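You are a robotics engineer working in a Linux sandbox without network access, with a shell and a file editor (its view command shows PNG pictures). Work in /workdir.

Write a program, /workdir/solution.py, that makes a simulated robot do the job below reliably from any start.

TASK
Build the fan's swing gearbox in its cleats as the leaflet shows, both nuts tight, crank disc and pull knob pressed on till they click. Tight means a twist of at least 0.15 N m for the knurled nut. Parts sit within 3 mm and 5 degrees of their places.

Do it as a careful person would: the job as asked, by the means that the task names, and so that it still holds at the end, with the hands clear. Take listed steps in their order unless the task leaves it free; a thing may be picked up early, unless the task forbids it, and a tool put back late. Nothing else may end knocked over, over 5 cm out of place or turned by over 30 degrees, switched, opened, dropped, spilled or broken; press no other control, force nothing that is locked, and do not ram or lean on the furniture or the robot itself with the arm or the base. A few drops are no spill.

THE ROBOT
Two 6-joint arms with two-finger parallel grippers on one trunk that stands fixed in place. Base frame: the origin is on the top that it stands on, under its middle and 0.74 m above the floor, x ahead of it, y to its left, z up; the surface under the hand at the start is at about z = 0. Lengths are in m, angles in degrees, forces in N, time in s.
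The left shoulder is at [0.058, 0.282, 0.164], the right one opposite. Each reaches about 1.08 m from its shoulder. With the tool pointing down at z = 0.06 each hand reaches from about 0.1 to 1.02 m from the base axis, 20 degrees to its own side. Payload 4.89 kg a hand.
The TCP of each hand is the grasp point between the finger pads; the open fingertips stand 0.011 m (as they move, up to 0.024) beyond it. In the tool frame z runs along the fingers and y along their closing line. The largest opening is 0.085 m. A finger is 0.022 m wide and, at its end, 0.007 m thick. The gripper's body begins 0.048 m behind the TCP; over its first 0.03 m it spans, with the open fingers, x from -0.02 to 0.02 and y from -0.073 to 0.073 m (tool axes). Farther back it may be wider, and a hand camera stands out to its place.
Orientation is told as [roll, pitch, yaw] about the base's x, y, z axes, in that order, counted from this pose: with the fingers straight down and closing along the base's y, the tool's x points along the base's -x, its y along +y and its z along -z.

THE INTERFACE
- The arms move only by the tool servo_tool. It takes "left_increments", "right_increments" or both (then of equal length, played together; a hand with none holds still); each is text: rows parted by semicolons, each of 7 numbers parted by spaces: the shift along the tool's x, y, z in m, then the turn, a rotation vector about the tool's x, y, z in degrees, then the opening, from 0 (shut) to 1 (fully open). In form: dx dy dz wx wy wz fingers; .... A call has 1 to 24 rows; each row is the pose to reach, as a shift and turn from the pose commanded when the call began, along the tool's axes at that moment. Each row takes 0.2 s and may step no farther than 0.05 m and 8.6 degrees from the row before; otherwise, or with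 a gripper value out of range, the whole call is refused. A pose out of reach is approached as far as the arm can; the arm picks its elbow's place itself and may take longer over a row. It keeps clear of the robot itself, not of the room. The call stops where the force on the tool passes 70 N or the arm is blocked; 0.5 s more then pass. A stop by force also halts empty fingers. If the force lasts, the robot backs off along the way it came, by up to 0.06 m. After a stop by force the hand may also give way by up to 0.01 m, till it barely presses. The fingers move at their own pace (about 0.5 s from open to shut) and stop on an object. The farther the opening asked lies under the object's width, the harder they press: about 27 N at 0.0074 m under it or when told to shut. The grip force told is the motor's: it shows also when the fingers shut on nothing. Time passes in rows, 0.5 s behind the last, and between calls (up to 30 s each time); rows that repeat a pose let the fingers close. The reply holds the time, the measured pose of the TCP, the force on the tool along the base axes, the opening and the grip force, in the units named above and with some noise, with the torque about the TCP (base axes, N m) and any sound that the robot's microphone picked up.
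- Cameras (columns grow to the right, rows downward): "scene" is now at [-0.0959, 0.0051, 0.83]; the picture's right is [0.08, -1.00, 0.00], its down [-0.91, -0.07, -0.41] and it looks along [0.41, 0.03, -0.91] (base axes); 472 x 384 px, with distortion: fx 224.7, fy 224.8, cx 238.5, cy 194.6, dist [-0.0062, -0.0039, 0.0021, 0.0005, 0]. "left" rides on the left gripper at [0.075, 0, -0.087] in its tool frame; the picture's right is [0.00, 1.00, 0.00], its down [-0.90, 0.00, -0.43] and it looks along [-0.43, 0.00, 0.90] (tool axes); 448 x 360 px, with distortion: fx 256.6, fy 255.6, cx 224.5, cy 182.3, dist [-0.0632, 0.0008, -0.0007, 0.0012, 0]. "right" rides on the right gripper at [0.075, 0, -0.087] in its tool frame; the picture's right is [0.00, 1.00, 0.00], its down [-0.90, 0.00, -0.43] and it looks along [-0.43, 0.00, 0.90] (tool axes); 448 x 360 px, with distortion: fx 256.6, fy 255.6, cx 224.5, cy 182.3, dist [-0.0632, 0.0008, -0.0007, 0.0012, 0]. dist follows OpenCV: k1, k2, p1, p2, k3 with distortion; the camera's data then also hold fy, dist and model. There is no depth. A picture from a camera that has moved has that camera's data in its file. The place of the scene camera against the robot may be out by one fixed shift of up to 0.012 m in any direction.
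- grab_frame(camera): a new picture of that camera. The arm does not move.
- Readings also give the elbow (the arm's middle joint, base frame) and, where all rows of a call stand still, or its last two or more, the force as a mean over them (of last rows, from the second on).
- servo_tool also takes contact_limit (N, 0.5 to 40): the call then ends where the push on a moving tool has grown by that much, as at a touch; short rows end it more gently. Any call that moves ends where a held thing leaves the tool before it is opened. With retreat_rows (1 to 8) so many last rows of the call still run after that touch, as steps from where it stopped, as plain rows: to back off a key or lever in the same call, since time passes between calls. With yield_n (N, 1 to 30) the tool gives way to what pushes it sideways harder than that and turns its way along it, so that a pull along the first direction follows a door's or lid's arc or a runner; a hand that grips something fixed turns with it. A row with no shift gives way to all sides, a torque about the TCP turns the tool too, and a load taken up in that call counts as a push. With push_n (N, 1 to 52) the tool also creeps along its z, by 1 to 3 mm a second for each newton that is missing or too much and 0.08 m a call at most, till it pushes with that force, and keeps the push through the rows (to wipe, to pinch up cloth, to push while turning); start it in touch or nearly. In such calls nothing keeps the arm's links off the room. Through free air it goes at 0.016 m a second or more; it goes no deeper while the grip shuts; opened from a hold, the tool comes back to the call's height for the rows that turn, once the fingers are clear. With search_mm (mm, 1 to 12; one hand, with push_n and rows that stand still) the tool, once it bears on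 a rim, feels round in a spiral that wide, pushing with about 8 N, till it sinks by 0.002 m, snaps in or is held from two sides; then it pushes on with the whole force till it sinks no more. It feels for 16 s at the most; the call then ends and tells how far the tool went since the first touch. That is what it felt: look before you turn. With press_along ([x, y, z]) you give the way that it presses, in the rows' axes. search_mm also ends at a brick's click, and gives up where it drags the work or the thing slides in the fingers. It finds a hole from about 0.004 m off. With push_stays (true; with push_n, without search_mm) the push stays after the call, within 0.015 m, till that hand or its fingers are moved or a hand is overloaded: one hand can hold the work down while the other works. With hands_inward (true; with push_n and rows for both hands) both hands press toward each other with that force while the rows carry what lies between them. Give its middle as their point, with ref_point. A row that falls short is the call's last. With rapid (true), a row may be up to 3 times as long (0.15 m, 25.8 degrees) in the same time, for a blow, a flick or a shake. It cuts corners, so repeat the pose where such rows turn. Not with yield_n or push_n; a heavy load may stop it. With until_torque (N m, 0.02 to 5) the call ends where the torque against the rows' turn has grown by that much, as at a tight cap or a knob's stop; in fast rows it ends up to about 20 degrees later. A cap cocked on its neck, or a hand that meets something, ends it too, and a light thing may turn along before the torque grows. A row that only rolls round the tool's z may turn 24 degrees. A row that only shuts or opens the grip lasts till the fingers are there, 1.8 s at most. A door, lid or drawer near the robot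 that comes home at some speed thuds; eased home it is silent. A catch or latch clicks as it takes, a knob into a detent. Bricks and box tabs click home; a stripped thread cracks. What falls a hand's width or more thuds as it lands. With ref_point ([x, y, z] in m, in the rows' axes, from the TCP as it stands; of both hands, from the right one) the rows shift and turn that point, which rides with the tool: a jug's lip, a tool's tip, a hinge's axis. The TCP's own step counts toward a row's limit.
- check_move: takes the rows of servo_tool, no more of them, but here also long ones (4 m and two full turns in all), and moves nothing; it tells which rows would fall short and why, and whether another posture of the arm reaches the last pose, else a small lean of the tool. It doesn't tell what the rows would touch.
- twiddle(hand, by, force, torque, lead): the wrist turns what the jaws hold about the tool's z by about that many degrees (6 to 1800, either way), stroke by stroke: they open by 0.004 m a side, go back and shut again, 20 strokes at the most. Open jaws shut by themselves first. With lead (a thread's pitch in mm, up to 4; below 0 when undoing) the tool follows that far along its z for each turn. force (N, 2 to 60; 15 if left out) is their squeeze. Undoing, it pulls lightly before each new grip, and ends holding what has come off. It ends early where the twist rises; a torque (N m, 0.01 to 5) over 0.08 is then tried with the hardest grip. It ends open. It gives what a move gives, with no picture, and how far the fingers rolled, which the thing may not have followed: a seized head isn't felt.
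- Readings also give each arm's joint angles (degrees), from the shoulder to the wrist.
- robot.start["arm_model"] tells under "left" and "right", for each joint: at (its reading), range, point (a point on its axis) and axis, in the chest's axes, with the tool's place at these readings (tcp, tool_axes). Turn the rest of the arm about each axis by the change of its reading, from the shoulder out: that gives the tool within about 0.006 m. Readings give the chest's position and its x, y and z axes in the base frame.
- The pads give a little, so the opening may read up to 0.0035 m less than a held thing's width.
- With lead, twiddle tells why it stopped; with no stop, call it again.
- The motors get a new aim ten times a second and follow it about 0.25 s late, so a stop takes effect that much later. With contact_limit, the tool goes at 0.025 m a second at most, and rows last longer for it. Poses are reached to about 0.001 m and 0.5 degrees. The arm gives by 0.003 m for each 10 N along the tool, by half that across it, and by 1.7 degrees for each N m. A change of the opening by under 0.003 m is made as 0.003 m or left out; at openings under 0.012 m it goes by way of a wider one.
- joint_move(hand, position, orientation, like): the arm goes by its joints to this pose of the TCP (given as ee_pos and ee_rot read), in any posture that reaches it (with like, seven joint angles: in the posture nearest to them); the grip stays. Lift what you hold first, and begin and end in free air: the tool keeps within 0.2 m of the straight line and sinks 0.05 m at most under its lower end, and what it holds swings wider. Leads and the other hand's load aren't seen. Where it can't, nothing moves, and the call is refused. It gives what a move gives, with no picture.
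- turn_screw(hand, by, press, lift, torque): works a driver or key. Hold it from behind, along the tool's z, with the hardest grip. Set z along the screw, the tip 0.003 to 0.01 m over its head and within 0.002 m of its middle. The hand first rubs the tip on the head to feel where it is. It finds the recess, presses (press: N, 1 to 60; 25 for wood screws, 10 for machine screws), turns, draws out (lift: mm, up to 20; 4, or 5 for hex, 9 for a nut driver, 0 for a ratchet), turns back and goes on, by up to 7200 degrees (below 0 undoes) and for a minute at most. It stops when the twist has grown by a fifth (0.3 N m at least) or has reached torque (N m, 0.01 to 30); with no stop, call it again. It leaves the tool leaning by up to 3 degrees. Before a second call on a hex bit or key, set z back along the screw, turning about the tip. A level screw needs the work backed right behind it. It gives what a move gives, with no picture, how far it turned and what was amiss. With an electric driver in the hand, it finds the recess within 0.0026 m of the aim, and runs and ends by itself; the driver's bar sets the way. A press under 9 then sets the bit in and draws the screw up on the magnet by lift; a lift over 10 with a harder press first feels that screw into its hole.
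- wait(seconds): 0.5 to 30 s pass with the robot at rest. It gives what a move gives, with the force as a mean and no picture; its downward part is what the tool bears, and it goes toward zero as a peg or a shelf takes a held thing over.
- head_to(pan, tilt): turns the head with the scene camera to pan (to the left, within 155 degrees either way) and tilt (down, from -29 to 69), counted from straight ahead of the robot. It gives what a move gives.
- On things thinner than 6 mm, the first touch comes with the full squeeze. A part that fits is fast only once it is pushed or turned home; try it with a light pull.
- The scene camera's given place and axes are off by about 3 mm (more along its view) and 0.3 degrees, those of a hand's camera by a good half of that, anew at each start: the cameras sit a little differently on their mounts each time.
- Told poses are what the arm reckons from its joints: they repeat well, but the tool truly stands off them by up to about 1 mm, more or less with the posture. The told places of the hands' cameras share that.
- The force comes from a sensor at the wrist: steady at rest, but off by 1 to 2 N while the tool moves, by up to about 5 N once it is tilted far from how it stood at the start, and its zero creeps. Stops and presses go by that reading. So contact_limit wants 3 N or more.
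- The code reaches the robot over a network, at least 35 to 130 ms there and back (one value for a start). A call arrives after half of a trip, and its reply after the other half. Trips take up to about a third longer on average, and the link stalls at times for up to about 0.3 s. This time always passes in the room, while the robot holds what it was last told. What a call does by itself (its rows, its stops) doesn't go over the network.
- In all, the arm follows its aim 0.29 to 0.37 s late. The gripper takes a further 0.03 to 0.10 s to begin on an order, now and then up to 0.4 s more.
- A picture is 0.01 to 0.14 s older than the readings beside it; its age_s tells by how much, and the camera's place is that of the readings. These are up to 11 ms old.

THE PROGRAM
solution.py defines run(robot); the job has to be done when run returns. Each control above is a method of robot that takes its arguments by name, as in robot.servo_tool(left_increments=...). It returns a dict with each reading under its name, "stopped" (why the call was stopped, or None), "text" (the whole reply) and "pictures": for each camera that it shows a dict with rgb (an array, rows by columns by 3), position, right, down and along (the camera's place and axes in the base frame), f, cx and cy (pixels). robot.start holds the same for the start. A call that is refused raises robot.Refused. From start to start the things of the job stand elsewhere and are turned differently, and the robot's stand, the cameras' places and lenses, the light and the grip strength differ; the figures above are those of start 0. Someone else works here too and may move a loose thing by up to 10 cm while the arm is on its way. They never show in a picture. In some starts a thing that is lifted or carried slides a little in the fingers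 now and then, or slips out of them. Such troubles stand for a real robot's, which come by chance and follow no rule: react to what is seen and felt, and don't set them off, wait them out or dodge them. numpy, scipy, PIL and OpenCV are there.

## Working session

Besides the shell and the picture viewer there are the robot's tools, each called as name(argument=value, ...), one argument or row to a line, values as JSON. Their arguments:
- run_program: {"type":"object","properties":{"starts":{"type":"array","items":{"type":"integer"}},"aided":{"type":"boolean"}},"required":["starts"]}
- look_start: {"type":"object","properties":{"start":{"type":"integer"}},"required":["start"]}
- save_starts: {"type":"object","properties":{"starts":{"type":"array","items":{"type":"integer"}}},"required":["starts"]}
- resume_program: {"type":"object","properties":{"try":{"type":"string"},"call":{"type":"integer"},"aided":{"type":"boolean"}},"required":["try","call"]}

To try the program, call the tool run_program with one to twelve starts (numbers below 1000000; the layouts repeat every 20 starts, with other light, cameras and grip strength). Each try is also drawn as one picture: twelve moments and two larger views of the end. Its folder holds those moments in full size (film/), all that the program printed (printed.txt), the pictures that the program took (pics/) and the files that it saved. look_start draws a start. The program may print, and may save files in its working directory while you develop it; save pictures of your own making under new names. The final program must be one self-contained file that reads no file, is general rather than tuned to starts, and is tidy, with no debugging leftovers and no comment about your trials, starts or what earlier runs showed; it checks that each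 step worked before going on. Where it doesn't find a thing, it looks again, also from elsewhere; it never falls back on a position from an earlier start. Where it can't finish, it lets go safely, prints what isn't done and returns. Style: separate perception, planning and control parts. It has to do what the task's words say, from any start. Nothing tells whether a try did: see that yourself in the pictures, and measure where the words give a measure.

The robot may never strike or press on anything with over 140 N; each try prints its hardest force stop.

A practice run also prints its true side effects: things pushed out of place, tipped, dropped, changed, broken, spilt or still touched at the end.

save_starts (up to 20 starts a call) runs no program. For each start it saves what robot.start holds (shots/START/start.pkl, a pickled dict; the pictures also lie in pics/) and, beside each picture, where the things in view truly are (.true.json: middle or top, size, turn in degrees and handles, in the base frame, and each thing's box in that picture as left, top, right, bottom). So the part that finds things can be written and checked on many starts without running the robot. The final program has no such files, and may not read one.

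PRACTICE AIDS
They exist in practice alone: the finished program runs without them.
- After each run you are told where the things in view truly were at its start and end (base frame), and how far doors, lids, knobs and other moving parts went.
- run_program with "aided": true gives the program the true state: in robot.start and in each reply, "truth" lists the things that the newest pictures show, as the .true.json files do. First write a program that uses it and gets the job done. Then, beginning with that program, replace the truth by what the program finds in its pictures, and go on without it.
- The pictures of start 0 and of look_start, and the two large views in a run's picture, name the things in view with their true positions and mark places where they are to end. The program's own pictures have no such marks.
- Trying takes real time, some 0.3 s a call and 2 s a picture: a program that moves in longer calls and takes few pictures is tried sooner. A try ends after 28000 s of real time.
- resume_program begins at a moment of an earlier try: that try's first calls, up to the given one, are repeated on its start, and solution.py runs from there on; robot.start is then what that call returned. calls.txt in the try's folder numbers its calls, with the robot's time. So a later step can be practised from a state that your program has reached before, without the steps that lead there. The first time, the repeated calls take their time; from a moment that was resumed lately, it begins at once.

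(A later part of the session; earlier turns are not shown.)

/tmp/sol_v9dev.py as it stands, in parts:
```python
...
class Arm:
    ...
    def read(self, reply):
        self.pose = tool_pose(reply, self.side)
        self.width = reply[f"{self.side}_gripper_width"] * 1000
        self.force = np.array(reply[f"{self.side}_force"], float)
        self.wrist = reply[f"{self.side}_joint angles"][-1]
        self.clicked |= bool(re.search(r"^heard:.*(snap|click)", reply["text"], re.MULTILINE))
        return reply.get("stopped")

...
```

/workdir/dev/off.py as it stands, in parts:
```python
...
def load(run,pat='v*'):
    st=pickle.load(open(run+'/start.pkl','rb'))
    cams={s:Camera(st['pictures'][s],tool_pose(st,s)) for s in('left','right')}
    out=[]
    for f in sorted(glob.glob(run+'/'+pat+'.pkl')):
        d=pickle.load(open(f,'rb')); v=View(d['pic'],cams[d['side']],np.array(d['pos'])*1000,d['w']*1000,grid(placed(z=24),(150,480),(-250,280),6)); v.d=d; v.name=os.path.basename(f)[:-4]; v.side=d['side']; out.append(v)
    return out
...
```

run_program(
  starts=[80,81,82,83,84,85,86,87,88,89,90,91],
)

```text
start 80: the program ran to its end; ended at 1238 s after 979 calls; force stops 0; side effects: none; picture: runs/039_start80/film.png
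truly, at the start (base frame, m): worm shaft middle [0.227, 0.085, 0.039], turned -90.0 degrees; bearing block middle [0.207, 0.15, 0.03], turned -90.0 degrees; bearing block middle [0.262, 0.15, 0.03], turned -90.0 degrees; large crank gear middle [0.322, 0.09, 0.047], turned -90.0 degrees; pinion spindle middle [0.327, 0.16, 0.05], turned -90.0 degrees; worm wheel middle [0.217, 0.22, 0.032], turned -90.0 degrees; clutch ring middle [0.287, 0.22, 0.028], turned -90.0 degrees; gearbox cover middle [0.317, -0.185, 0.039], turned -90.0 degrees; knurled nut middle [0.207, -0.285, 0.031], turned -90.0 degrees; knurled nut middle [0.267, -0.285, 0.031], turned -90.0 degrees; crank disc middle [0.217, -0.16, 0.035], turned -90.0 degrees; pull knob middle [0.217, -0.22, 0.04], turned -90.0 degrees; leaflet middle [0.599, -0.051, 0.133], turned -91.0 degrees; blue job board middle [0.327, -0.035, 0.02], turned -90.0 degrees
truly, at the end (base frame, m): worm shaft middle [0.242, -0.003, 0.044], turned -89.0 degrees; bearing block middle [0.223, -0.003, 0.053], turned -90.0 degrees; bearing block middle [0.261, -0.003, 0.053], turned -89.0 degrees; large crank gear middle [0.242, -0.053, 0.053], turned -90.0 degrees; pinion spindle middle [0.242, -0.025, 0.055], turned -89.0 degrees; worm wheel middle [0.242, -0.025, 0.047], turned -89.0 degrees; clutch ring middle [0.242, -0.025, 0.058], turned -89.0 degrees; gearbox cover middle [0.242, -0.034, 0.051], turned -90.0 degrees; knurled nut middle [0.242, 0.02, 0.072], turned -124.0 degrees; knurled nut middle [0.243, -0.09, 0.072], turned -123.0 degrees; crank disc middle [0.242, -0.053, 0.077], turned -89.0 degrees; pull knob middle [0.242, -0.025, 0.086], turned -90.0 degrees; blue work shorts middle [0.49, -0.547, 0.004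], its own corners (two of the hem, then the upper outer ends) [[0.254, -0.363, 0.002], [0.253, -0.374, 0.008], [0.731, -0.492, 0.007], [0.731, -0.488, -0.002]], the middle of its top edge [0.73, -0.687, 0.0], 53% lying open; leaflet middle [0.599, -0.051, 0.133], turned -91.0 degrees; blue job board middle [0.327, -0.035, 0.02], turned -90.0 degrees; gear case middle [0.242, -0.035, 0.05], turned -90.0 degrees
worm shaft: fitted
bearing block: fitted
bearing block: fitted
large crank gear: fitted
pinion spindle: fitted
worm wheel: fitted
clutch ring: fitted
cover: fitted
knurled nut: fitted
knurled nut: fitted
crank disc: fitted
pull knob: fitted
The gearbox is built.

start 81: the program ran to its end; ended at 1426 s after 1156 calls; force stops 0; side effects: none; picture: runs/039_start81/film.png
truly, at the start (base frame, m): worm shaft middle [0.227, 0.185, 0.039], turned -90.0 degrees; bearing block middle [0.207, 0.25, 0.03], turned -90.0 degrees; bearing block middle [0.262, 0.25, 0.03], turned -90.0 degrees; large crank gear middle [0.322, 0.19, 0.047], turned -90.0 degrees; pinion spindle middle [0.327, 0.26, 0.05], turned -90.0 degrees; worm wheel middle [0.217, 0.32, 0.032], turned -90.0 degrees; clutch ring middle [0.287, 0.32, 0.028], turned -90.0 degrees; gearbox cover middle [0.317, -0.085, 0.039], turned -90.0 degrees; knurled nut middle [0.207, -0.185, 0.031], turned -90.0 degrees; knurled nut middle [0.267, -0.185, 0.031], turned -90.0 degrees; crank disc middle [0.217, -0.06, 0.035], turned -90.0 degrees; pull knob middle [0.217, -0.12, 0.04], turned -90.0 degrees; leaflet middle [0.601, 0.048, 0.133], turned -91.0 degrees; blue job board middle [0.327, 0.065, 0.02], turned -90.0 degrees; gear case middle [0.242, 0.065, 0.05], turned -90.0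 degrees
truly, at the end (base frame, m): worm shaft middle [0.244, 0.097, 0.044], turned -90.0 degrees; bearing block middle [0.224, 0.097, 0.053], turned -90.0 degrees; bearing block middle [0.262, 0.097, 0.053], turned -90.0 degrees; large crank gear middle [0.243, 0.047, 0.053], turned -90.0 degrees; pinion spindle middle [0.242, 0.075, 0.055], turned -54.0 degrees; worm wheel middle [0.242, 0.075, 0.047], turned -89.0 degrees; clutch ring middle [0.242, 0.075, 0.058], turned -89.0 degrees; gearbox cover middle [0.243, 0.065, 0.051], turned -90.0 degrees; knurled nut middle [0.243, 0.12, 0.072], turned -122.0 degrees; knurled nut middle [0.243, 0.01, 0.072], turned -125.0 degrees; crank disc middle [0.243, 0.047, 0.077], turned -90.0 degrees; pull knob middle [0.242, 0.075, 0.086], turned -90.0 degrees; blue work shorts middle [0.49, -0.447, 0.004], its own corners (two of the hem, then the upper outer ends) [[0.254, -0.263, 0.002], [0.253, -0.274, 0.008], [0.731, -0.392, 0.007], [0.731, -0.388, -0.002]], the middle of its top edge [0.73, -0.587, 0.0], 53% lying open; leaflet middle [0.601, 0.048, 0.133], turned -91.0 degrees; blue job board middle [0.327, 0.065, 0.02], turned -90.0 degrees; gear case middle [0.243, 0.065, 0.05], turned -90.0 degrees
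worm shaft: fitted
bearing block: fitted
bearing block: fitted
large crank gear: fitted
pinion spindle: fitted
worm wheel: fitted
clutch ring: fitted
cover: fitted
knurled nut: fitted
knurled nut: fitted
crank disc: fitted
pull knob: fitted
The gearbox is built.

start 82: the program ran to its end; ended at 1148 s after 678 calls; force stops 0; side effects: none; picture: runs/039_start82/film.png
truly, at the start (base frame, m): worm shaft middle [0.227, 0.135, 0.039], turned -90.0 degrees; bearing block middle [0.207, 0.2, 0.03], turned -90.0 degrees; bearing block middle [0.262, 0.2, 0.03], turned -90.0 degrees; large crank gear middle [0.322, 0.14, 0.047], turned -90.0 degrees; pinion spindle middle [0.327, 0.21, 0.05], turned -90.0 degrees; worm wheel middle [0.217, 0.27, 0.032], turned -90.0 degrees; clutch ring middle [0.287, 0.27, 0.028], turned -90.0 degrees; gearbox cover middle [0.317, -0.135, 0.039], turned -90.0 degrees; knurled nut middle [0.207, -0.235, 0.031], turned -90.0 degrees; knurled nut middle [0.267, -0.235, 0.031], turned -90.0 degrees; crank disc middle [0.217, -0.11, 0.035], turned -90.0 degrees; pull knob middle [0.217, -0.17, 0.04], turned -90.0 degrees; leaflet middle [0.602, 0.016, 0.133], turned -90.0 degrees; blue job board middle [0.327, 0.015, 0.02], turned -90.0 degrees; gear case middle [0.242, 0.015, 0.05], turned -90.0 degrees
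truly, at the end (base frame, m): worm shaft middle [0.242, 0.047, 0.044], turned -90.0 degrees; bearing block middle [0.224, 0.047, 0.053], turned -90.0 degrees; bearing block middle [0.261, 0.047, 0.053], turned -91.0 degrees; large crank gear middle [0.242, -0.003, 0.053], turned -91.0 degrees; pinion spindle middle [0.242, 0.025, 0.055], turned -91.0 degrees; worm wheel middle [0.242, 0.026, 0.047], turned -91.0 degrees; clutch ring middle [0.242, 0.025, 0.058], turned -91.0 degrees; gearbox cover middle [0.243, 0.016, 0.051], turned -90.0 degrees; knurled nut middle [0.243, 0.07, 0.072], turned -120.0 degrees; knurled nut middle [0.242, -0.04, 0.072], turned -119.0 degrees; crank disc middle [0.242, -0.003, 0.077], turned -90.0 degrees; pull knob middle [0.242, 0.025, 0.086], turned -90.0 degrees; blue work shorts middle [0.49, -0.497, 0.004], its own corners (two of the hem, then the upper outer ends) [[0.254, -0.313, 0.002], [0.253, -0.324, 0.008], [0.731, -0.442, 0.007], [0.731, -0.438, -0.002]], the middle of its top edge [0.73, -0.637, 0.0], 53% lying open; leaflet middle [0.602, 0.016, 0.133], turned -90.0 degrees; blue job board middle [0.327, 0.015, 0.02], turned -90.0 degrees; gear case middle [0.242, 0.015, 0.05], turned -90.0 degrees
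worm shaft: fitted
bearing block: fitted
bearing block: fitted
large crank gear: fitted
pinion spindle: fitted
worm wheel: fitted
clutch ring: fitted
cover: fitted
knurled nut: fitted
knurled nut: fitted
crank disc: fitted
pull knob: fitted
The gearbox is built.

start 83: the program ran to its end; ended at 1280 s after 1287 calls; force stops 0; side effects: none; picture: runs/039_start83/film.png
truly, at the start (base frame, m): worm shaft middle [0.177, 0.135, 0.039], turned -90.0 degrees; bearing block middle [0.157, 0.2, 0.03], turned -90.0 degrees; bearing block middle [0.212, 0.2, 0.03], turned -90.0 degrees; large crank gear middle [0.272, 0.14, 0.047], turned -90.0 degrees; pinion spindle middle [0.277, 0.21, 0.05], turned -90.0 degrees; worm wheel middle [0.167, 0.27, 0.032], turned -90.0 degrees; clutch ring middle [0.237, 0.27, 0.028], turned -90.0 degrees; gearbox cover middle [0.267, -0.135, 0.039], turned -90.0 degrees; knurled nut middle [0.217, -0.235, 0.031], turned -90.0 degrees; crank disc middle [0.167, -0.11, 0.035], turned -90.0 degrees; pull knob middle [0.167, -0.17, 0.04], turned -90.0 degrees; leaflet middle [0.547, 0.015, 0.133], turned -90.0 degrees; blue job board middle [0.277, 0.015, 0.02], turned -90.0 degrees; gear case middle [0.192, 0.015, 0.05], turned -90.0 degrees
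truly, at the end (base frame, m): worm shaft middle [0.19, 0.047, 0.044], turned -90.0 degrees; bearing block middle [0.172, 0.047, 0.053], turned -90.0 degrees; bearing block middle [0.21, 0.047, 0.053], turned -90.0 degrees; large crank gear middle [0.191, -0.003, 0.053], turned -89.0 degrees; pinion spindle middle [0.192, 0.025, 0.055], turned -90.0 degrees; worm wheel middle [0.192, 0.025, 0.047], turned -90.0 degrees; clutch ring middle [0.192, 0.025, 0.058], turned -90.0 degrees; gearbox cover middle [0.191, 0.015, 0.051], turned -90.0 degrees; knurled nut middle [0.191, 0.07, 0.072], turned -127.0 degrees; knurled nut middle [0.192, -0.04, 0.072], turned -124.0 degrees; crank disc middle [0.191, -0.003, 0.077], turned -89.0 degrees; pull knob middle [0.192, 0.025, 0.086], turned -90.0 degrees; blue work shorts middle [0.44, -0.497, 0.004], its own corners (two of the hem, then the upper outer ends) [[0.204, -0.313, 0.002], [0.203, -0.324, 0.008], [0.681, -0.442, 0.007], [0.681, -0.438, -0.002]], the middle of its top edge [0.68, -0.637, 0.0], 53% lying open; leaflet middle [0.547, 0.015, 0.133], turned -90.0 degrees; blue job board middle [0.277, 0.015, 0.02], turned -90.0 degrees
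worm shaft: fitted
bearing block: fitted
bearing block: fitted
large crank gear: fitted
pinion spindle: fitted
worm wheel: fitted
clutch ring: fitted
cover: fitted
knurled nut: fitted
knurled nut: fitted
crank disc: fitted
pull knob: fitted
The gearbox is built.

start 84: the program ran to its end; ended at 1405 s after 1050 calls; force stops 0; side effects: none; picture: runs/039_start84/film.png
truly, at the start (base frame, m): worm shaft middle [0.227, 0.085, 0.039], turned -90.0 degrees; bearing block middle [0.207, 0.15, 0.03], turned -90.0 degrees; bearing block middle [0.262, 0.15, 0.03], turned -90.0 degrees; large crank gear middle [0.322, 0.09, 0.047], turned -90.0 degrees; pinion spindle middle [0.327, 0.16, 0.05], turned -90.0 degrees; worm wheel middle [0.217, 0.22, 0.032], turned -90.0 degrees; clutch ring middle [0.287, 0.22, 0.028], turned -90.0 degrees; gearbox cover middle [0.317, -0.185, 0.039], turned -90.0 degrees; knurled nut middle [0.207, -0.285, 0.031], turned -90.0 degrees; knurled nut middle [0.267, -0.285, 0.031], turned -90.0 degrees; crank disc middle [0.217, -0.16, 0.035], turned -90.0 degrees; pull knob middle [0.217, -0.22, 0.04], turned -90.0 degrees; leaflet middle [0.597, -0.035, 0.133], turned -90.0 degrees; blue job board middle [0.327, -0.035, 0.02], turned -90.0 degrees
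truly, at the end (base frame, m): worm shaft middle [0.242, -0.003, 0.044], turned -90.0 degrees; bearing block middle [0.223, -0.003, 0.053], turned -90.0 degrees; bearing block middle [0.261, -0.003, 0.053], turned -90.0 degrees; large crank gear middle [0.242, -0.053, 0.053], turned -90.0 degrees; pinion spindle middle [0.242, -0.025, 0.055], turned -89.0 degrees; worm wheel middle [0.242, -0.025, 0.047], turned -104.0 degrees; clutch ring middle [0.242, -0.025, 0.058], turned -90.0 degrees; gearbox cover middle [0.242, -0.035, 0.051], turned -89.0 degrees; knurled nut middle [0.242, 0.02, 0.072], turned -123.0 degrees; knurled nut middle [0.243, -0.09, 0.072], turned -123.0 degrees; crank disc middle [0.242, -0.053, 0.077], turned -90.0 degrees; pull knob middle [0.242, -0.025, 0.086], turned -90.0 degrees; blue work shorts middle [0.49, -0.547, 0.004], its own corners (two of the hem, then the upper outer ends) [[0.254, -0.363, 0.002], [0.253, -0.374, 0.008], [0.731, -0.492, 0.007], [0.731, -0.488, -0.002]], the middle of its top edge [0.73, -0.687, 0.0], 53% lying open; leaflet middle [0.597, -0.035, 0.133], turned -90.0 degrees; blue job board middle [0.327, -0.035, 0.02], turned -90.0 degrees; gear case middle [0.242, -0.035, 0.05], turned -90.0 degrees
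worm shaft: fitted
bearing block: fitted
bearing block: fitted
large crank gear: fitted
pinion spindle: fitted
worm wheel: fitted
clutch ring: fitted
cover: fitted
knurled nut: fitted
knurled nut: fitted
crank disc: fitted
pull knob: fitted
The gearbox is built.

start 85: the program ran to its end; ended at 1320 s after 1315 calls; force stops 0; side effects: none; picture: runs/039_start85/film.png
truly, at the start (base frame, m): worm shaft middle [0.177, 0.135, 0.039], turned -90.0 degrees; bearing block middle [0.157, 0.2, 0.03], turned -90.0 degrees; bearing block middle [0.212, 0.2, 0.03], turned -90.0 degrees; large crank gear middle [0.272, 0.14, 0.047], turned -90.0 degrees; pinion spindle middle [0.277, 0.21, 0.05], turned -90.0 degrees; worm wheel middle [0.167, 0.27, 0.032], turned -90.0 degrees; clutch ring middle [0.237, 0.27, 0.028], turned -90.0 degrees; gearbox cover middle [0.267, -0.135, 0.039], turned -90.0 degrees; knurled nut middle [0.217, -0.235, 0.031], turned -90.0 degrees; crank disc middle [0.167, -0.11, 0.035], turned -90.0 degrees; pull knob middle [0.167, -0.17, 0.04], turned -90.0 degrees; leaflet middle [0.547, 0.015, 0.133], turned -90.0 degrees; blue job board middle [0.277, 0.015, 0.02], turned -90.0 degrees
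truly, at the end (base frame, m): worm shaft middle [0.191, 0.047, 0.044], turned -90.0 degrees; bearing block middle [0.172, 0.047, 0.053], turned -89.0 degrees; bearing block middle [0.211, 0.047, 0.053], turned -90.0 degrees; large crank gear middle [0.192, -0.003, 0.053], turned -90.0 degrees; pinion spindle middle [0.192, 0.025, 0.055], turned -90.0 degrees; worm wheel middle [0.192, 0.025, 0.047], turned -90.0 degrees; clutch ring middle [0.192, 0.025, 0.058], turned -90.0 degrees; gearbox cover middle [0.191, 0.015, 0.051], turned -90.0 degrees; knurled nut middle [0.191, 0.07, 0.072], turned -126.0 degrees; knurled nut middle [0.192, -0.04, 0.072], turned -125.0 degrees; crank disc middle [0.192, -0.003, 0.077], turned -89.0 degrees; pull knob middle [0.192, 0.025, 0.086], turned -90.0 degrees; blue work shorts middle [0.44, -0.497, 0.004], its own corners (two of the hem, then the upper outer ends) [[0.204, -0.313, 0.002], [0.203, -0.324, 0.008], [0.681, -0.442, 0.007], [0.681, -0.438, -0.002]], the middle of its top edge [0.68, -0.637, 0.0], 53% lying open; leaflet middle [0.547, 0.015, 0.133], turned -90.0 degrees; blue job board middle [0.277, 0.015, 0.02], turned -90.0 degrees
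worm shaft: fitted
bearing block: fitted
bearing block: fitted
large crank gear: fitted
pinion spindle: fitted
worm wheel: fitted
clutch ring: fitted
cover: fitted
knurled nut: fitted
knurled nut: fitted
crank disc: fitted
pull knob: fitted
The gearbox is built.

start 86: the program ran to its end; ended at 1424 s after 1107 calls; force stops 0; side effects: none; picture: runs/039_start86/film.png
truly, at the start (base frame, m): worm shaft middle [0.227, 0.085, 0.039], turned -90.0 degrees; bearing block middle [0.262, 0.15, 0.03], turned -90.0 degrees; large crank gear middle [0.322, 0.09, 0.047], turned -90.0 degrees; pinion spindle middle [0.327, 0.16, 0.05], turned -90.0 degrees; clutch ring middle [0.287, 0.22, 0.028], turned -90.0 degrees; gearbox cover middle [0.317, -0.185, 0.039], turned -90.0 degrees; knurled nut middle [0.207, -0.285, 0.031], turned -90.0 degrees; knurled nut middle [0.267, -0.285, 0.031], turned -90.0 degrees; crank disc middle [0.217, -0.16, 0.035], turned -90.0 degrees; pull knob middle [0.217, -0.22, 0.04], turned -90.0 degrees; leaflet middle [0.597, -0.035, 0.133], turned -90.0 degrees; blue job board middle [0.327, -0.035, 0.02], turned -90.0 degrees
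truly, at the end (base frame, m): worm shaft middle [0.243, -0.004, 0.044], turned -90.0 degrees; bearing block middle [0.224, -0.004, 0.053], turned -90.0 degrees; bearing block middle [0.261, -0.004, 0.053], turned -90.0 degrees; large crank gear middle [0.242, -0.053, 0.053], turned -91.0 degrees; pinion spindle middle [0.242, -0.025, 0.055], turned -91.0 degrees; worm wheel middle [0.242, -0.025, 0.047], turned -91.0 degrees; clutch ring middle [0.242, -0.025, 0.058], turned -91.0 degrees; gearbox cover middle [0.242, -0.035, 0.051], turned -90.0 degrees; knurled nut middle [0.242, 0.02, 0.072], turned -137.0 degrees; knurled nut middle [0.242, -0.09, 0.072], turned -121.0 degrees; crank disc middle [0.242, -0.053, 0.077], turned -90.0 degrees; pull knob middle [0.242, -0.025, 0.086], turned -90.0 degrees; blue work shorts middle [0.49, -0.547, 0.004], its own corners (two of the hem, then the upper outer ends) [[0.254, -0.363, 0.002], [0.253, -0.374, 0.008], [0.731, -0.492, 0.007], [0.731, -0.488, -0.002]], the middle of its top edge [0.73, -0.687, 0.0], 53% lying open; leaflet middle [0.597, -0.035, 0.133], turned -90.0 degrees; blue job board middle [0.327, -0.035, 0.02], turned -90.0 degrees; gear case middle [0.242, -0.035, 0.05], turned -90.0 degrees
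worm shaft: fitted
bearing block: fitted
bearing block: fitted
large crank gear: fitted
pinion spindle: fitted
worm wheel: fitted
clutch ring: fitted
cover: fitted
knurled nut: fitted
knurled nut: fitted
crank disc: fitted
pull knob: fitted
The gearbox is built.

start 87: the program ran to its end; ended at 1305 s after 977 calls; force stops 0; side effects: none; picture: runs/039_start87/film.png
truly, at the start (base frame, m): worm shaft middle [0.227, 0.085, 0.039], turned -90.0 degrees; bearing block middle [0.207, 0.15, 0.03], turned -90.0 degrees; bearing block middle [0.262, 0.15, 0.03], turned -90.0 degrees; large crank gear middle [0.322, 0.09, 0.047], turned -90.0 degrees; pinion spindle middle [0.327, 0.16, 0.05], turned -90.0 degrees; worm wheel middle [0.217, 0.22, 0.032], turned -90.0 degrees; clutch ring middle [0.287, 0.22, 0.028], turned -90.0 degrees; gearbox cover middle [0.317, -0.185, 0.039], turned -90.0 degrees; knurled nut middle [0.207, -0.285, 0.031], turned -90.0 degrees; knurled nut middle [0.267, -0.285, 0.031], turned -90.0 degrees; crank disc middle [0.217, -0.16, 0.035], turned -90.0 degrees; pull knob middle [0.217, -0.22, 0.04], turned -90.0 degrees; leaflet middle [0.597, -0.035, 0.133], turned -90.0 degrees; blue job board middle [0.327, -0.035, 0.02], turned -90.0 degrees
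truly, at the end (base frame, m): worm shaft middle [0.243, -0.004, 0.044], turned -90.0 degrees; bearing block middle [0.224, -0.003, 0.053], turned -90.0 degrees; bearing block middle [0.261, -0.004, 0.053], turned -90.0 degrees; large crank gear middle [0.242, -0.053, 0.053], turned -91.0 degrees; pinion spindle middle [0.242, -0.025, 0.055], turned -91.0 degrees; worm wheel middle [0.242, -0.025, 0.047], turned -91.0 degrees; clutch ring middle [0.242, -0.025, 0.058], turned -91.0 degrees; gearbox cover middle [0.242, -0.035, 0.051], turned -90.0 degrees; knurled nut middle [0.243, 0.02, 0.072], turned -120.0 degrees; knurled nut middle [0.242, -0.09, 0.072], turned -119.0 degrees; crank disc middle [0.242, -0.053, 0.077], turned -91.0 degrees; pull knob middle [0.242, -0.025, 0.086], turned -90.0 degrees; blue work shorts middle [0.49, -0.547, 0.004], its own corners (two of the hem, then the upper outer ends) [[0.254, -0.363, 0.002], [0.253, -0.374, 0.008], [0.731, -0.492, 0.007], [0.731, -0.488, -0.002]], the middle of its top edge [0.73, -0.687, 0.0], 53% lying open; leaflet middle [0.597, -0.035, 0.133], turned -90.0 degrees; blue job board middle [0.327, -0.035, 0.02], turned -90.0 degrees; gear case middle [0.242, -0.035, 0.05], turned -90.0 degrees
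worm shaft: fitted
bearing block: fitted
bearing block: fitted
large crank gear: fitted
pinion spindle: fitted
worm wheel: fitted
clutch ring: fitted
cover: fitted
knurled nut: fitted
knurled nut: fitted
crank disc: fitted
pull knob: fitted
The gearbox is built.

start 88: the program ran to its end; ended at 1299 s after 975 calls; force stops 0; side effects: none; picture: runs/039_start88/film.png
truly, at the start (base frame, m): worm shaft middle [0.227, 0.085, 0.039], turned -90.0 degrees; bearing block middle [0.207, 0.15, 0.03], turned -90.0 degrees; bearing block middle [0.262, 0.15, 0.03], turned -90.0 degrees; large crank gear middle [0.322, 0.09, 0.047], turned -90.0 degrees; pinion spindle middle [0.327, 0.16, 0.05], turned -90.0 degrees; worm wheel middle [0.217, 0.22, 0.032], turned -90.0 degrees; clutch ring middle [0.287, 0.22, 0.028], turned -90.0 degrees; gearbox cover middle [0.317, -0.185, 0.039], turned -90.0 degrees; knurled nut middle [0.207, -0.285, 0.031], turned -90.0 degrees; knurled nut middle [0.267, -0.285, 0.031], turned -90.0 degrees; crank disc middle [0.217, -0.16, 0.035], turned -90.0 degrees; pull knob middle [0.217, -0.22, 0.04], turned -90.0 degrees; leaflet middle [0.597, -0.035, 0.133], turned -90.0 degrees; blue work shorts middle [0.49, -0.547, 0.004], its own corners (two of the hem, then the upper outer ends) [[0.254, -0.363, 0.002], [0.253, -0.374, 0.008], [0.731, -0.492, 0.007], [0.731, -0.488, -0.002]], the middle of its top edge [0.73, -0.687, 0.0], 53% lying open; blue job board middle [0.327, -0.035, 0.02], turned -90.0 degrees
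truly, at the end (base frame, m): worm shaft middle [0.243, -0.003, 0.044], turned -90.0 degrees; bearing block middle [0.223, -0.003, 0.053], turned -90.0 degrees; bearing block middle [0.261, -0.003, 0.053], turned -90.0 degrees; large crank gear middle [0.243, -0.052, 0.053], turned -90.0 degrees; pinion spindle middle [0.243, -0.025, 0.055], turned -89.0 degrees; worm wheel middle [0.243, -0.025, 0.047], turned -89.0 degrees; clutch ring middle [0.243, -0.025, 0.058], turned -89.0 degrees; gearbox cover middle [0.243, -0.034, 0.051], turned -90.0 degrees; knurled nut middle [0.243, 0.021, 0.072], turned -123.0 degrees; knurled nut middle [0.243, -0.089, 0.072], turned -121.0 degrees; crank disc middle [0.243, -0.052, 0.077], turned -90.0 degrees; pull knob middle [0.243, -0.024, 0.086], turned -90.0 degrees; blue work shorts middle [0.49, -0.547, 0.004], its own corners (two of the hem, then the upper outer ends) [[0.254, -0.363, 0.002], [0.253, -0.374, 0.008], [0.731, -0.492, 0.007], [0.731, -0.488, -0.002]], the middle of its top edge [0.73, -0.687, 0.0], 53% lying open; leaflet middle [0.597, -0.035, 0.133], turned -90.0 degrees; blue job board middle [0.327, -0.035, 0.02], turned -90.0 degrees; gear case middle [0.243, -0.034, 0.05], turned -90.0 degrees
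worm shaft: fitted
bearing block: fitted
bearing block: fitted
large crank gear: fitted
pinion spindle: fitted
worm wheel: fitted
clutch ring: fitted
cover: fitted
knurled nut: fitted
knurled nut: fitted
crank disc: fitted
pull knob: fitted
The gearbox is built.

start 89: the program ran to its end; ended at 1240 s after 964 calls; force stops 0; side effects: none; picture: runs/039_start89/film.png
truly, at the start (base frame, m): worm shaft middle [0.227, 0.085, 0.039], turned -90.0 degrees; bearing block middle [0.207, 0.15, 0.03], turned -90.0 degrees; bearing block middle [0.262, 0.15, 0.03], turned -90.0 degrees; large crank gear middle [0.322, 0.09, 0.047], turned -90.0 degrees; pinion spindle middle [0.327, 0.16, 0.05], turned -90.0 degrees; worm wheel middle [0.217, 0.22, 0.032], turned -90.0 degrees; clutch ring middle [0.287, 0.22, 0.028], turned -90.0 degrees; gearbox cover middle [0.317, -0.185, 0.039], turned -90.0 degrees; knurled nut middle [0.207, -0.285, 0.031], turned -90.0 degrees; knurled nut middle [0.267, -0.285, 0.031], turned -90.0 degrees; crank disc middle [0.217, -0.16, 0.035], turned -90.0 degrees; pull knob middle [0.217, -0.22, 0.04], turned -90.0 degrees; leaflet middle [0.597, -0.035, 0.133], turned -90.0 degrees; blue job board middle [0.327, -0.035, 0.02], turned -90.0 degrees
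truly, at the end (base frame, m): worm shaft middle [0.241, -0.003, 0.044], turned -90.0 degrees; bearing block middle [0.222, -0.003, 0.053], turned -90.0 degrees; bearing block middle [0.261, -0.003, 0.053], turned -90.0 degrees; large crank gear middle [0.241, -0.053, 0.053], turned -90.0 degrees; pinion spindle middle [0.242, -0.025, 0.055], turned -90.0 degrees; worm wheel middle [0.241, -0.025, 0.047], turned -90.0 degrees; clutch ring middle [0.242, -0.025, 0.058], turned -91.0 degrees; gearbox cover middle [0.241, -0.035, 0.051], turned -90.0 degrees; knurled nut middle [0.242, 0.02, 0.072], turned -116.0 degrees; knurled nut middle [0.242, -0.09, 0.072], turned -118.0 degrees; crank disc middle [0.241, -0.053, 0.077], turned -90.0 degrees; pull knob middle [0.242, -0.025, 0.086], turned -90.0 degrees; blue work shorts middle [0.49, -0.547, 0.004], its own corners (two of the hem, then the upper outer ends) [[0.254, -0.363, 0.002], [0.253, -0.374, 0.008], [0.731, -0.492, 0.007], [0.731, -0.488, -0.002]], the middle of its top edge [0.73, -0.687, 0.0], 53% lying open; leaflet middle [0.597, -0.035, 0.133], turned -90.0 degrees; blue job board middle [0.327, -0.035, 0.02], turned -90.0 degrees; gear case middle [0.242, -0.035, 0.05], turned -90.0 degrees
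worm shaft: fitted
bearing block: fitted
bearing block: fitted
large crank gear: fitted
pinion spindle: fitted
worm wheel: fitted
clutch ring: fitted
cover: fitted
knurled nut: fitted
knurled nut: fitted
crank disc: fitted
pull knob: fitted
The gearbox is built.

start 90: the program ran to its end; ended at 1097 s after 697 calls; force stops 0; side effects: none; picture: runs/039_start90/film.png
truly, at the start (base frame, m): worm shaft middle [0.227, 0.085, 0.039], turned -90.0 degrees; bearing block middle [0.207, 0.15, 0.03], turned -90.0 degrees; bearing block middle [0.262, 0.15, 0.03], turned -90.0 degrees; large crank gear middle [0.322, 0.09, 0.047], turned -90.0 degrees; pinion spindle middle [0.327, 0.16, 0.05], turned -90.0 degrees; worm wheel middle [0.217, 0.22, 0.032], turned -90.0 degrees; clutch ring middle [0.287, 0.22, 0.028], turned -90.0 degrees; gearbox cover middle [0.317, -0.185, 0.039], turned -90.0 degrees; knurled nut middle [0.207, -0.285, 0.031], turned -90.0 degrees; knurled nut middle [0.267, -0.285, 0.031], turned -90.0 degrees; crank disc middle [0.217, -0.16, 0.035], turned -90.0 degrees; pull knob middle [0.217, -0.22, 0.04], turned -90.0 degrees; leaflet middle [0.597, -0.035, 0.133], turned -90.0 degrees; blue job board middle [0.327, -0.035, 0.02], turned -90.0 degrees; gear case middle [0.242, -0.035, 0.05], turned -90.0 degrees
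truly, at the end (base frame, m): worm shaft middle [0.317, -0.013, 0.048], turned -79.0 degrees; bearing block middle [0.299, -0.017, 0.061], turned -79.0 degrees; bearing block middle [0.336, -0.01, 0.054], turned -79.0 degrees; large crank gear middle [0.327, -0.062, 0.057], turned -78.0 degrees; pinion spindle middle [0.321, -0.034, 0.059], turned -73.0 degrees; worm wheel middle [0.32, -0.035, 0.051], turned -73.0 degrees; clutch ring middle [0.322, -0.034, 0.062], turned -72.0 degrees; gearbox cover middle [0.38, -0.066, 0.045], turned -88.0 degrees; knurled nut middle [0.207, -0.285, 0.031], turned -90.0 degrees; knurled nut middle [0.267, -0.285, 0.031], turned -90.0 degrees; crank disc middle [0.217, -0.16, 0.035], turned -90.0 degrees; pull knob middle [0.217, -0.22, 0.04], turned -90.0 degrees; blue work shorts middle [0.49, -0.547, 0.004], its own corners (two of the hem, then the upper outer ends) [[0.254, -0.363, 0.002], [0.253, -0.374, 0.008], [0.731, -0.492, 0.007], [0.731, -0.488, -0.002]], the middle of its top edge [0.73, -0.687, 0.0], 53% lying open; leaflet middle [0.597, -0.035, 0.133], turned -90.0 degrees; gear case middle [0.322, -0.044, 0.054], turned -79.0 degrees; blue job board middle [0.327, -0.035, 0.02], turned -90.0 degrees
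worm shaft: fitted
bearing block: fitted
bearing block: fitted
large crank gear: fitted
pinion spindle: fitted
worm wheel: fitted
clutch ring: fitted
Stopped: the cover was not found.
Not done: cover, knurled nut, knurled nut, crank disc, pull knob.

start 91: the program ran to its end; ended at 1196 s after 1002 calls; force stops 0; side effects: none; picture: runs/039_start91/film.png
truly, at the start (base frame, m): worm shaft middle [0.227, 0.085, 0.039], turned -90.0 degrees; bearing block middle [0.207, 0.15, 0.03], turned -90.0 degrees; bearing block middle [0.262, 0.15, 0.03], turned -90.0 degrees; large crank gear middle [0.322, 0.09, 0.047], turned -90.0 degrees; pinion spindle middle [0.327, 0.16, 0.05], turned -90.0 degrees; worm wheel middle [0.217, 0.22, 0.032], turned -90.0 degrees; clutch ring middle [0.287, 0.22, 0.028], turned -90.0 degrees; gearbox cover middle [0.317, -0.185, 0.039], turned -90.0 degrees; knurled nut middle [0.207, -0.285, 0.031], turned -90.0 degrees; knurled nut middle [0.267, -0.285, 0.031], turned -90.0 degrees; crank disc middle [0.217, -0.16, 0.035], turned -90.0 degrees; pull knob middle [0.217, -0.22, 0.04], turned -90.0 degrees; leaflet middle [0.597, -0.035, 0.133], turned -90.0 degrees; blue job board middle [0.327, -0.035, 0.02], turned -90.0 degrees; gear case middle [0.242, -0.035, 0.05], turned -90.0 degrees
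truly, at the end (base frame, m): worm shaft middle [0.242, -0.004, 0.044], turned -90.0 degrees; bearing block middle [0.223, -0.004, 0.053], turned -89.0 degrees; bearing block middle [0.261, -0.003, 0.053], turned -89.0 degrees; large crank gear middle [0.243, -0.053, 0.053], turned -89.0 degrees; pinion spindle middle [0.242, -0.025, 0.055], turned -89.0 degrees; worm wheel middle [0.242, -0.025, 0.047], turned -89.0 degrees; clutch ring middle [0.242, -0.025, 0.058], turned -89.0 degrees; gearbox cover middle [0.243, -0.035, 0.051], turned -89.0 degrees; knurled nut middle [0.242, 0.02, 0.072], turned -124.0 degrees; knurled nut middle [0.243, -0.09, 0.072], turned -119.0 degrees; crank disc middle [0.243, -0.053, 0.077], turned -89.0 degrees; pull knob middle [0.242, -0.025, 0.086], turned -90.0 degrees; blue work shorts middle [0.49, -0.547, 0.004], its own corners (two of the hem, then the upper outer ends) [[0.254, -0.363, 0.002], [0.253, -0.374, 0.008], [0.731, -0.492, 0.007], [0.731, -0.488, -0.002]], the middle of its top edge [0.73, -0.687, 0.0], 53% lying open; leaflet middle [0.597, -0.035, 0.133], turned -90.0 degrees; blue job board middle [0.327, -0.035, 0.02], turned -90.0 degrees; gear case middle [0.242, -0.035, 0.05], turned -90.0 degrees
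worm shaft: fitted
bearing block: fitted
bearing block: fitted
large crank gear: fitted
pinion spindle: fitted
worm wheel: fitted
clutch ring: fitted
cover: fitted
knurled nut: fitted
knurled nut: fitted
crank disc: fitted
pull knob: fitted
The gearbox is built.
```

View /workdir/runs/039_start90/film.png

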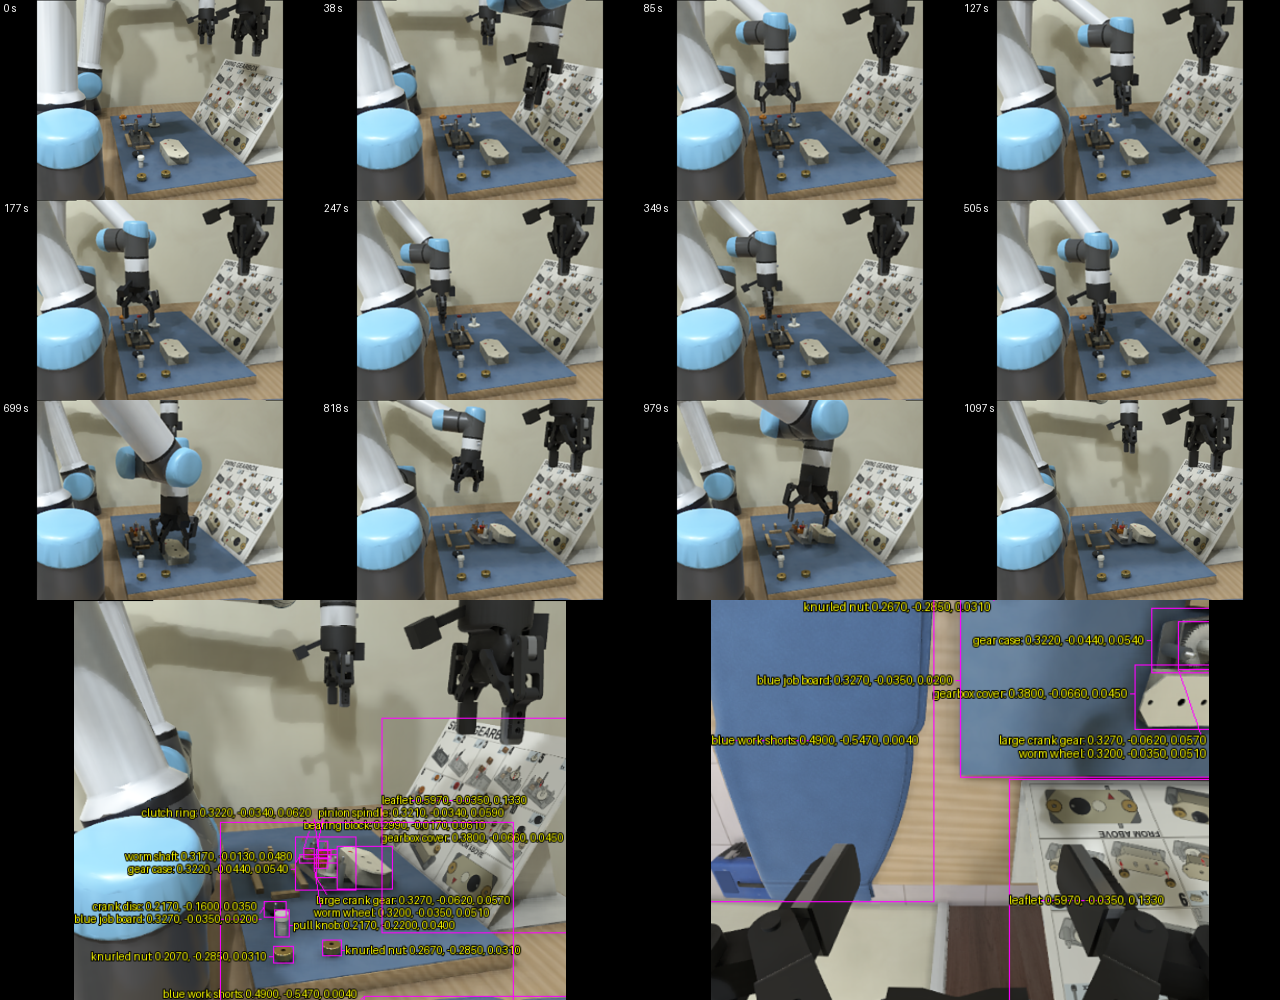

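```bash
cd /workdir; ls runs/039_start90; ls runs/039_start90/pics | wc -l; ls runs/039_start90/pics | tail -5; grep -v check_move runs/039_start90/calls.txt | awk '$2>470 && $2<760' | awk '{printf "%s %s %s | ", $1,$2,substr($4,1,5)}'
```

```text
calls.txt
film
film.png
pics
printed.txt
solution.py
364
744_right.png
747_right.json
747_right.png
750_right.json
750_right.png
338 471.2 servo | 339 471.4 grab_ | 341 474.1 servo | 342 474.2 grab_ | 344 477.1 servo | 345 477.2 grab_ | 348 479.4 servo | 349 480.7 servo | 351 483.5 servo | 352 483.6 grab_ | 353 487.3 servo | 354 488.4 servo | 355 489.5 servo | 356 489.6 grab_ | 357 491.1 servo | 358 492.2 servo | 359 492.3 grab_ | 361 496.7 servo | 362 496.8 grab_ | 363 497.9 servo | 364 503.4 servo | 365 505.5 servo | 366 506.6 servo | 367 508.0 servo | 368 509.1 servo | 369 510.4 servo | 371 513.2 servo | 372 513.3 grab_ | 374 516.1 servo | 375 516.2 grab_ | 377 519.0 servo | 378 519.1 grab_ | 380 521.9 servo | 381 522.0 grab_ | 383 524.8 servo | 384 524.9 grab_ | 386 527.7 servo | 387 527.8 grab_ | 390 529.9 servo | 391 531.1 servo | 393 534.0 servo | 394 534.0 grab_ | 395 536.8 servo | 396 537.8 servo | 397 538.9 servo | 398 539.0 grab_ | 399 540.5 servo | 400 541.6 servo | 401 541.7 grab_ | 403 546.6 servo | 404 546.7 grab_ | 405 547.8 servo | 406 552.3 servo | 407 553.8 servo | 408 555.3 servo | 409 556.2 servo | 410 557.5 servo | 412 560.3 servo | 413 560.4 grab_ | 415 563.2 servo | 416 563.3 grab_ | 418 566.1 servo | 419 566.2 grab_ | 421 569.2 servo | 422 569.3 grab_ | 424 572.1 servo | 425 572.2 grab_ | 427 575.0 servo | 428 575.1 grab_ | 431 577.1 servo | 432 578.4 servo | 434 581.0 servo | 435 581.0 grab_ | 436 585.8 servo | 437 586.9 servo | 438 588.0 servo | 439 589.0 servo | 440 589.2 grab_ | 441 590.7 servo | 442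 591.7 servo | 443 591.9 grab_ | 445 597.4 servo | 446 597.5 grab_ | 447 598.6 servo | 448 604.1 servo | 449 606.4 servo | 450 607.9 servo | 451 609.3 servo | 452 610.4 servo | 453 611.7 servo | 455 614.3 servo | 456 614.4 grab_ | 458 617.2 servo | 459 617.3 grab_ | 461 620.1 servo | 462 620.2 grab_ | 464 623.2 servo | 465 623.3 grab_ | 467 626.1 servo | 468 626.2 grab_ | 470 629.0 servo | 471 629.1 grab_ | 474 631.1 servo | 475 632.4 servo | 477 634.9 servo | 478 635.0 grab_ | 479 640.1 servo | 480 641.2 servo | 481 642.3 servo | 482 642.4 grab_ | 483 643.9 servo | 484 645.0 servo | 485 645.1 grab_ | 487 650.4 servo | 488 650.5 grab_ | 489 651.6 servo | 490 656.7 servo | 491 658.2 servo | 492 659.7 servo | 493 660.8 servo | 494 662.1 servo | 496 664.7 servo | 497 664.8 grab_ | 499 667.6 servo | 500 667.7 grab_ | 502 670.5 servo | 503 670.6 grab_ | 505 674.4 servo | 506 675.7 servo | 508 678.5 servo | 509 678.6 grab_ | 511 681.4 servo | 512 681.5 grab_ | 514 684.5 servo | 515 684.6 grab_ | 518 687.8 servo | 519 688.9 servo | 521 691.5 servo | 522 691.6 grab_ | 523 695.7 servo | 524 696.8 servo | 525 698.7 servo | 526 698.8 grab_ | 527 700.3 servo | 528 701.4 servo | 529 701.7 grab_ | 531 706.0 servo | 532 706.1 grab_ | 534 709.8 servo | 535 710.9 servo | 536 712.0 servo | 537 713.5 servo | 538 714.4 servo | 539 715.5 servo | 541 718.0 servo | 542 718.1 grab_ | 544 720.9 servo | 545 721.0 grab_ | 547 723.9 servo | 548 724.0 grab_ | 550 730.6 servo | 551 730.7 grab_ | 553 733.1 servo | 554 733.3 grab_ | 556 736.7 servo | 557 736.8 grab_ | 559 739.3 servo | 560 739.5 grab_ | 562 742.6 servo | 563 742.8 grab_ | 565 748.4 servo | 566 748.5 grab_ | 568 751.3 servo | 569 751.4 grab_ | 571 754.2 servo | 572 754.3 grab_ | 
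```

```bash
cd /workdir; sed -n 520,548p runs/039_start90/calls.txt | tr '\n' '|'; echo; python - <<'E'
import glob,json,cv2,numpy as np,re
fs=sorted(glob.glob('runs/039_start90/pics/*.png'))
calls=[l.split() for l in open('runs/039_start90/calls.txt') if 'grab_frame' in l]
fs=[f for f in fs if not f.split('/')[-1].startswith('000')]
print(len(fs),len(calls)); print(open(fs[5][:-3]+'json').read()[:600])
print([f.split('/')[-1] for f in fs[120:140]])
E
```

```text
520 689.0 s check_move|521 691.5 s servo_tool|522 691.6 s grab_frame|523 695.7 s servo_tool|524 696.8 s servo_tool|525 698.7 s servo_tool|526 698.8 s grab_frame|527 700.3 s servo_tool|528 701.4 s servo_tool|529 701.7 s grab_frame|530 701.9 s check_move|531 706.0 s servo_tool|532 706.1 s grab_frame|533 706.4 s check_move|534 709.8 s servo_tool|535 710.9 s servo_tool|536 712.0 s servo_tool|537 713.5 s servo_tool|538 714.4 s servo_tool|539 715.5 s servo_tool|540 715.6 s check_move|541 718.0 s servo_tool|542 718.1 s grab_frame|543 718.2 s check_move|544 720.9 s servo_tool|545 721.0 s grab_frame|546 721.2 s check_move|547 723.9 s servo_tool|548 724.0 s grab_frame|
179 179
{"position": [0.2432, -0.0369, 0.2424], "right": [-0.0003, 1.0, -0.0025], "down": [0.9981, 0.0004, 0.0612], "along": [0.0612, -0.0025, -0.9981], "f": 256.6, "cx": 224.5, "cy": 182.3, "fy": 255.6, "dist": [-0.0632, 0.0008, -0.0007, 0.0012, 0], "model": "radial", "age_s": 0.113}
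['534_left.png', '544_left.png', '547_left.png', '550_left.png', '556_right.png', '559_right.png', '562_right.png', '569_right.png', '574_right.png', '577_right.png', '580_right.png', '590_right.png', '593_right.png', '596_right.png', '599_right.png', '602_right.png', '606_right.png', '609_right.png', '612_right.png', '615_right.png']
```

```bash
cd /workdir; cat > /tmp/strip.py <<'E'
import glob,json,cv2,numpy as np,sys
run,a,b=sys.argv[1],int(sys.argv[2]),int(sys.argv[3])
fs=[f for f in sorted(glob.glob(run+'/pics/*.png'),key=lambda f:int(f.split('/')[-1].split('_')[0])) if not f.split('/')[-1].startswith('000')]
calls=[l.split() for l in open(run+'/calls.txt') if 'grab_frame' in l]
ims=[]
for f,c in zip(fs,calls):
    if a<=int(c[0])<=b:
        im=cv2.imread(f); j=json.load(open(f[:-3]+'json')); print(c[:2],f.split('/')[-1],j['position'])
        cv2.putText(im,'%s %ss'%(c[0],c[1]),(5,18),0,.6,(0,255,255),2); ims.append(im)
while len(ims)%3: ims.append(0*ims[0])
cv2.imwrite('/tmp/a.png',np.vstack([np.hstack(ims[i:i+3]) for i in range(0,len(ims),3)]))
E
python /tmp/strip.py runs/039_start90 502 545
```

```text
['503', '670.6'] 550_left.png [0.1928, -0.0926, 0.1911]
['509', '678.6'] 556_right.png [0.2693, -0.1285, 0.188]
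['512', '681.5'] 559_right.png [0.2426, -0.1858, 0.1878]
['515', '684.6'] 562_right.png [0.2702, -0.2434, 0.1886]
['522', '691.6'] 569_right.png [0.3176, -0.2606, 0.1935]
['526', '698.8'] 574_right.png [0.318, -0.2604, 0.1449]
['529', '701.7'] 577_right.png [0.3177, -0.2605, 0.1718]
['532', '706.1'] 580_right.png [0.2457, -0.1101, 0.2071]
['542', '718.1'] 590_right.png [0.3309, -0.124, 0.1879]
['545', '721.0'] 593_right.png [0.3046, -0.0669, 0.1876]
```

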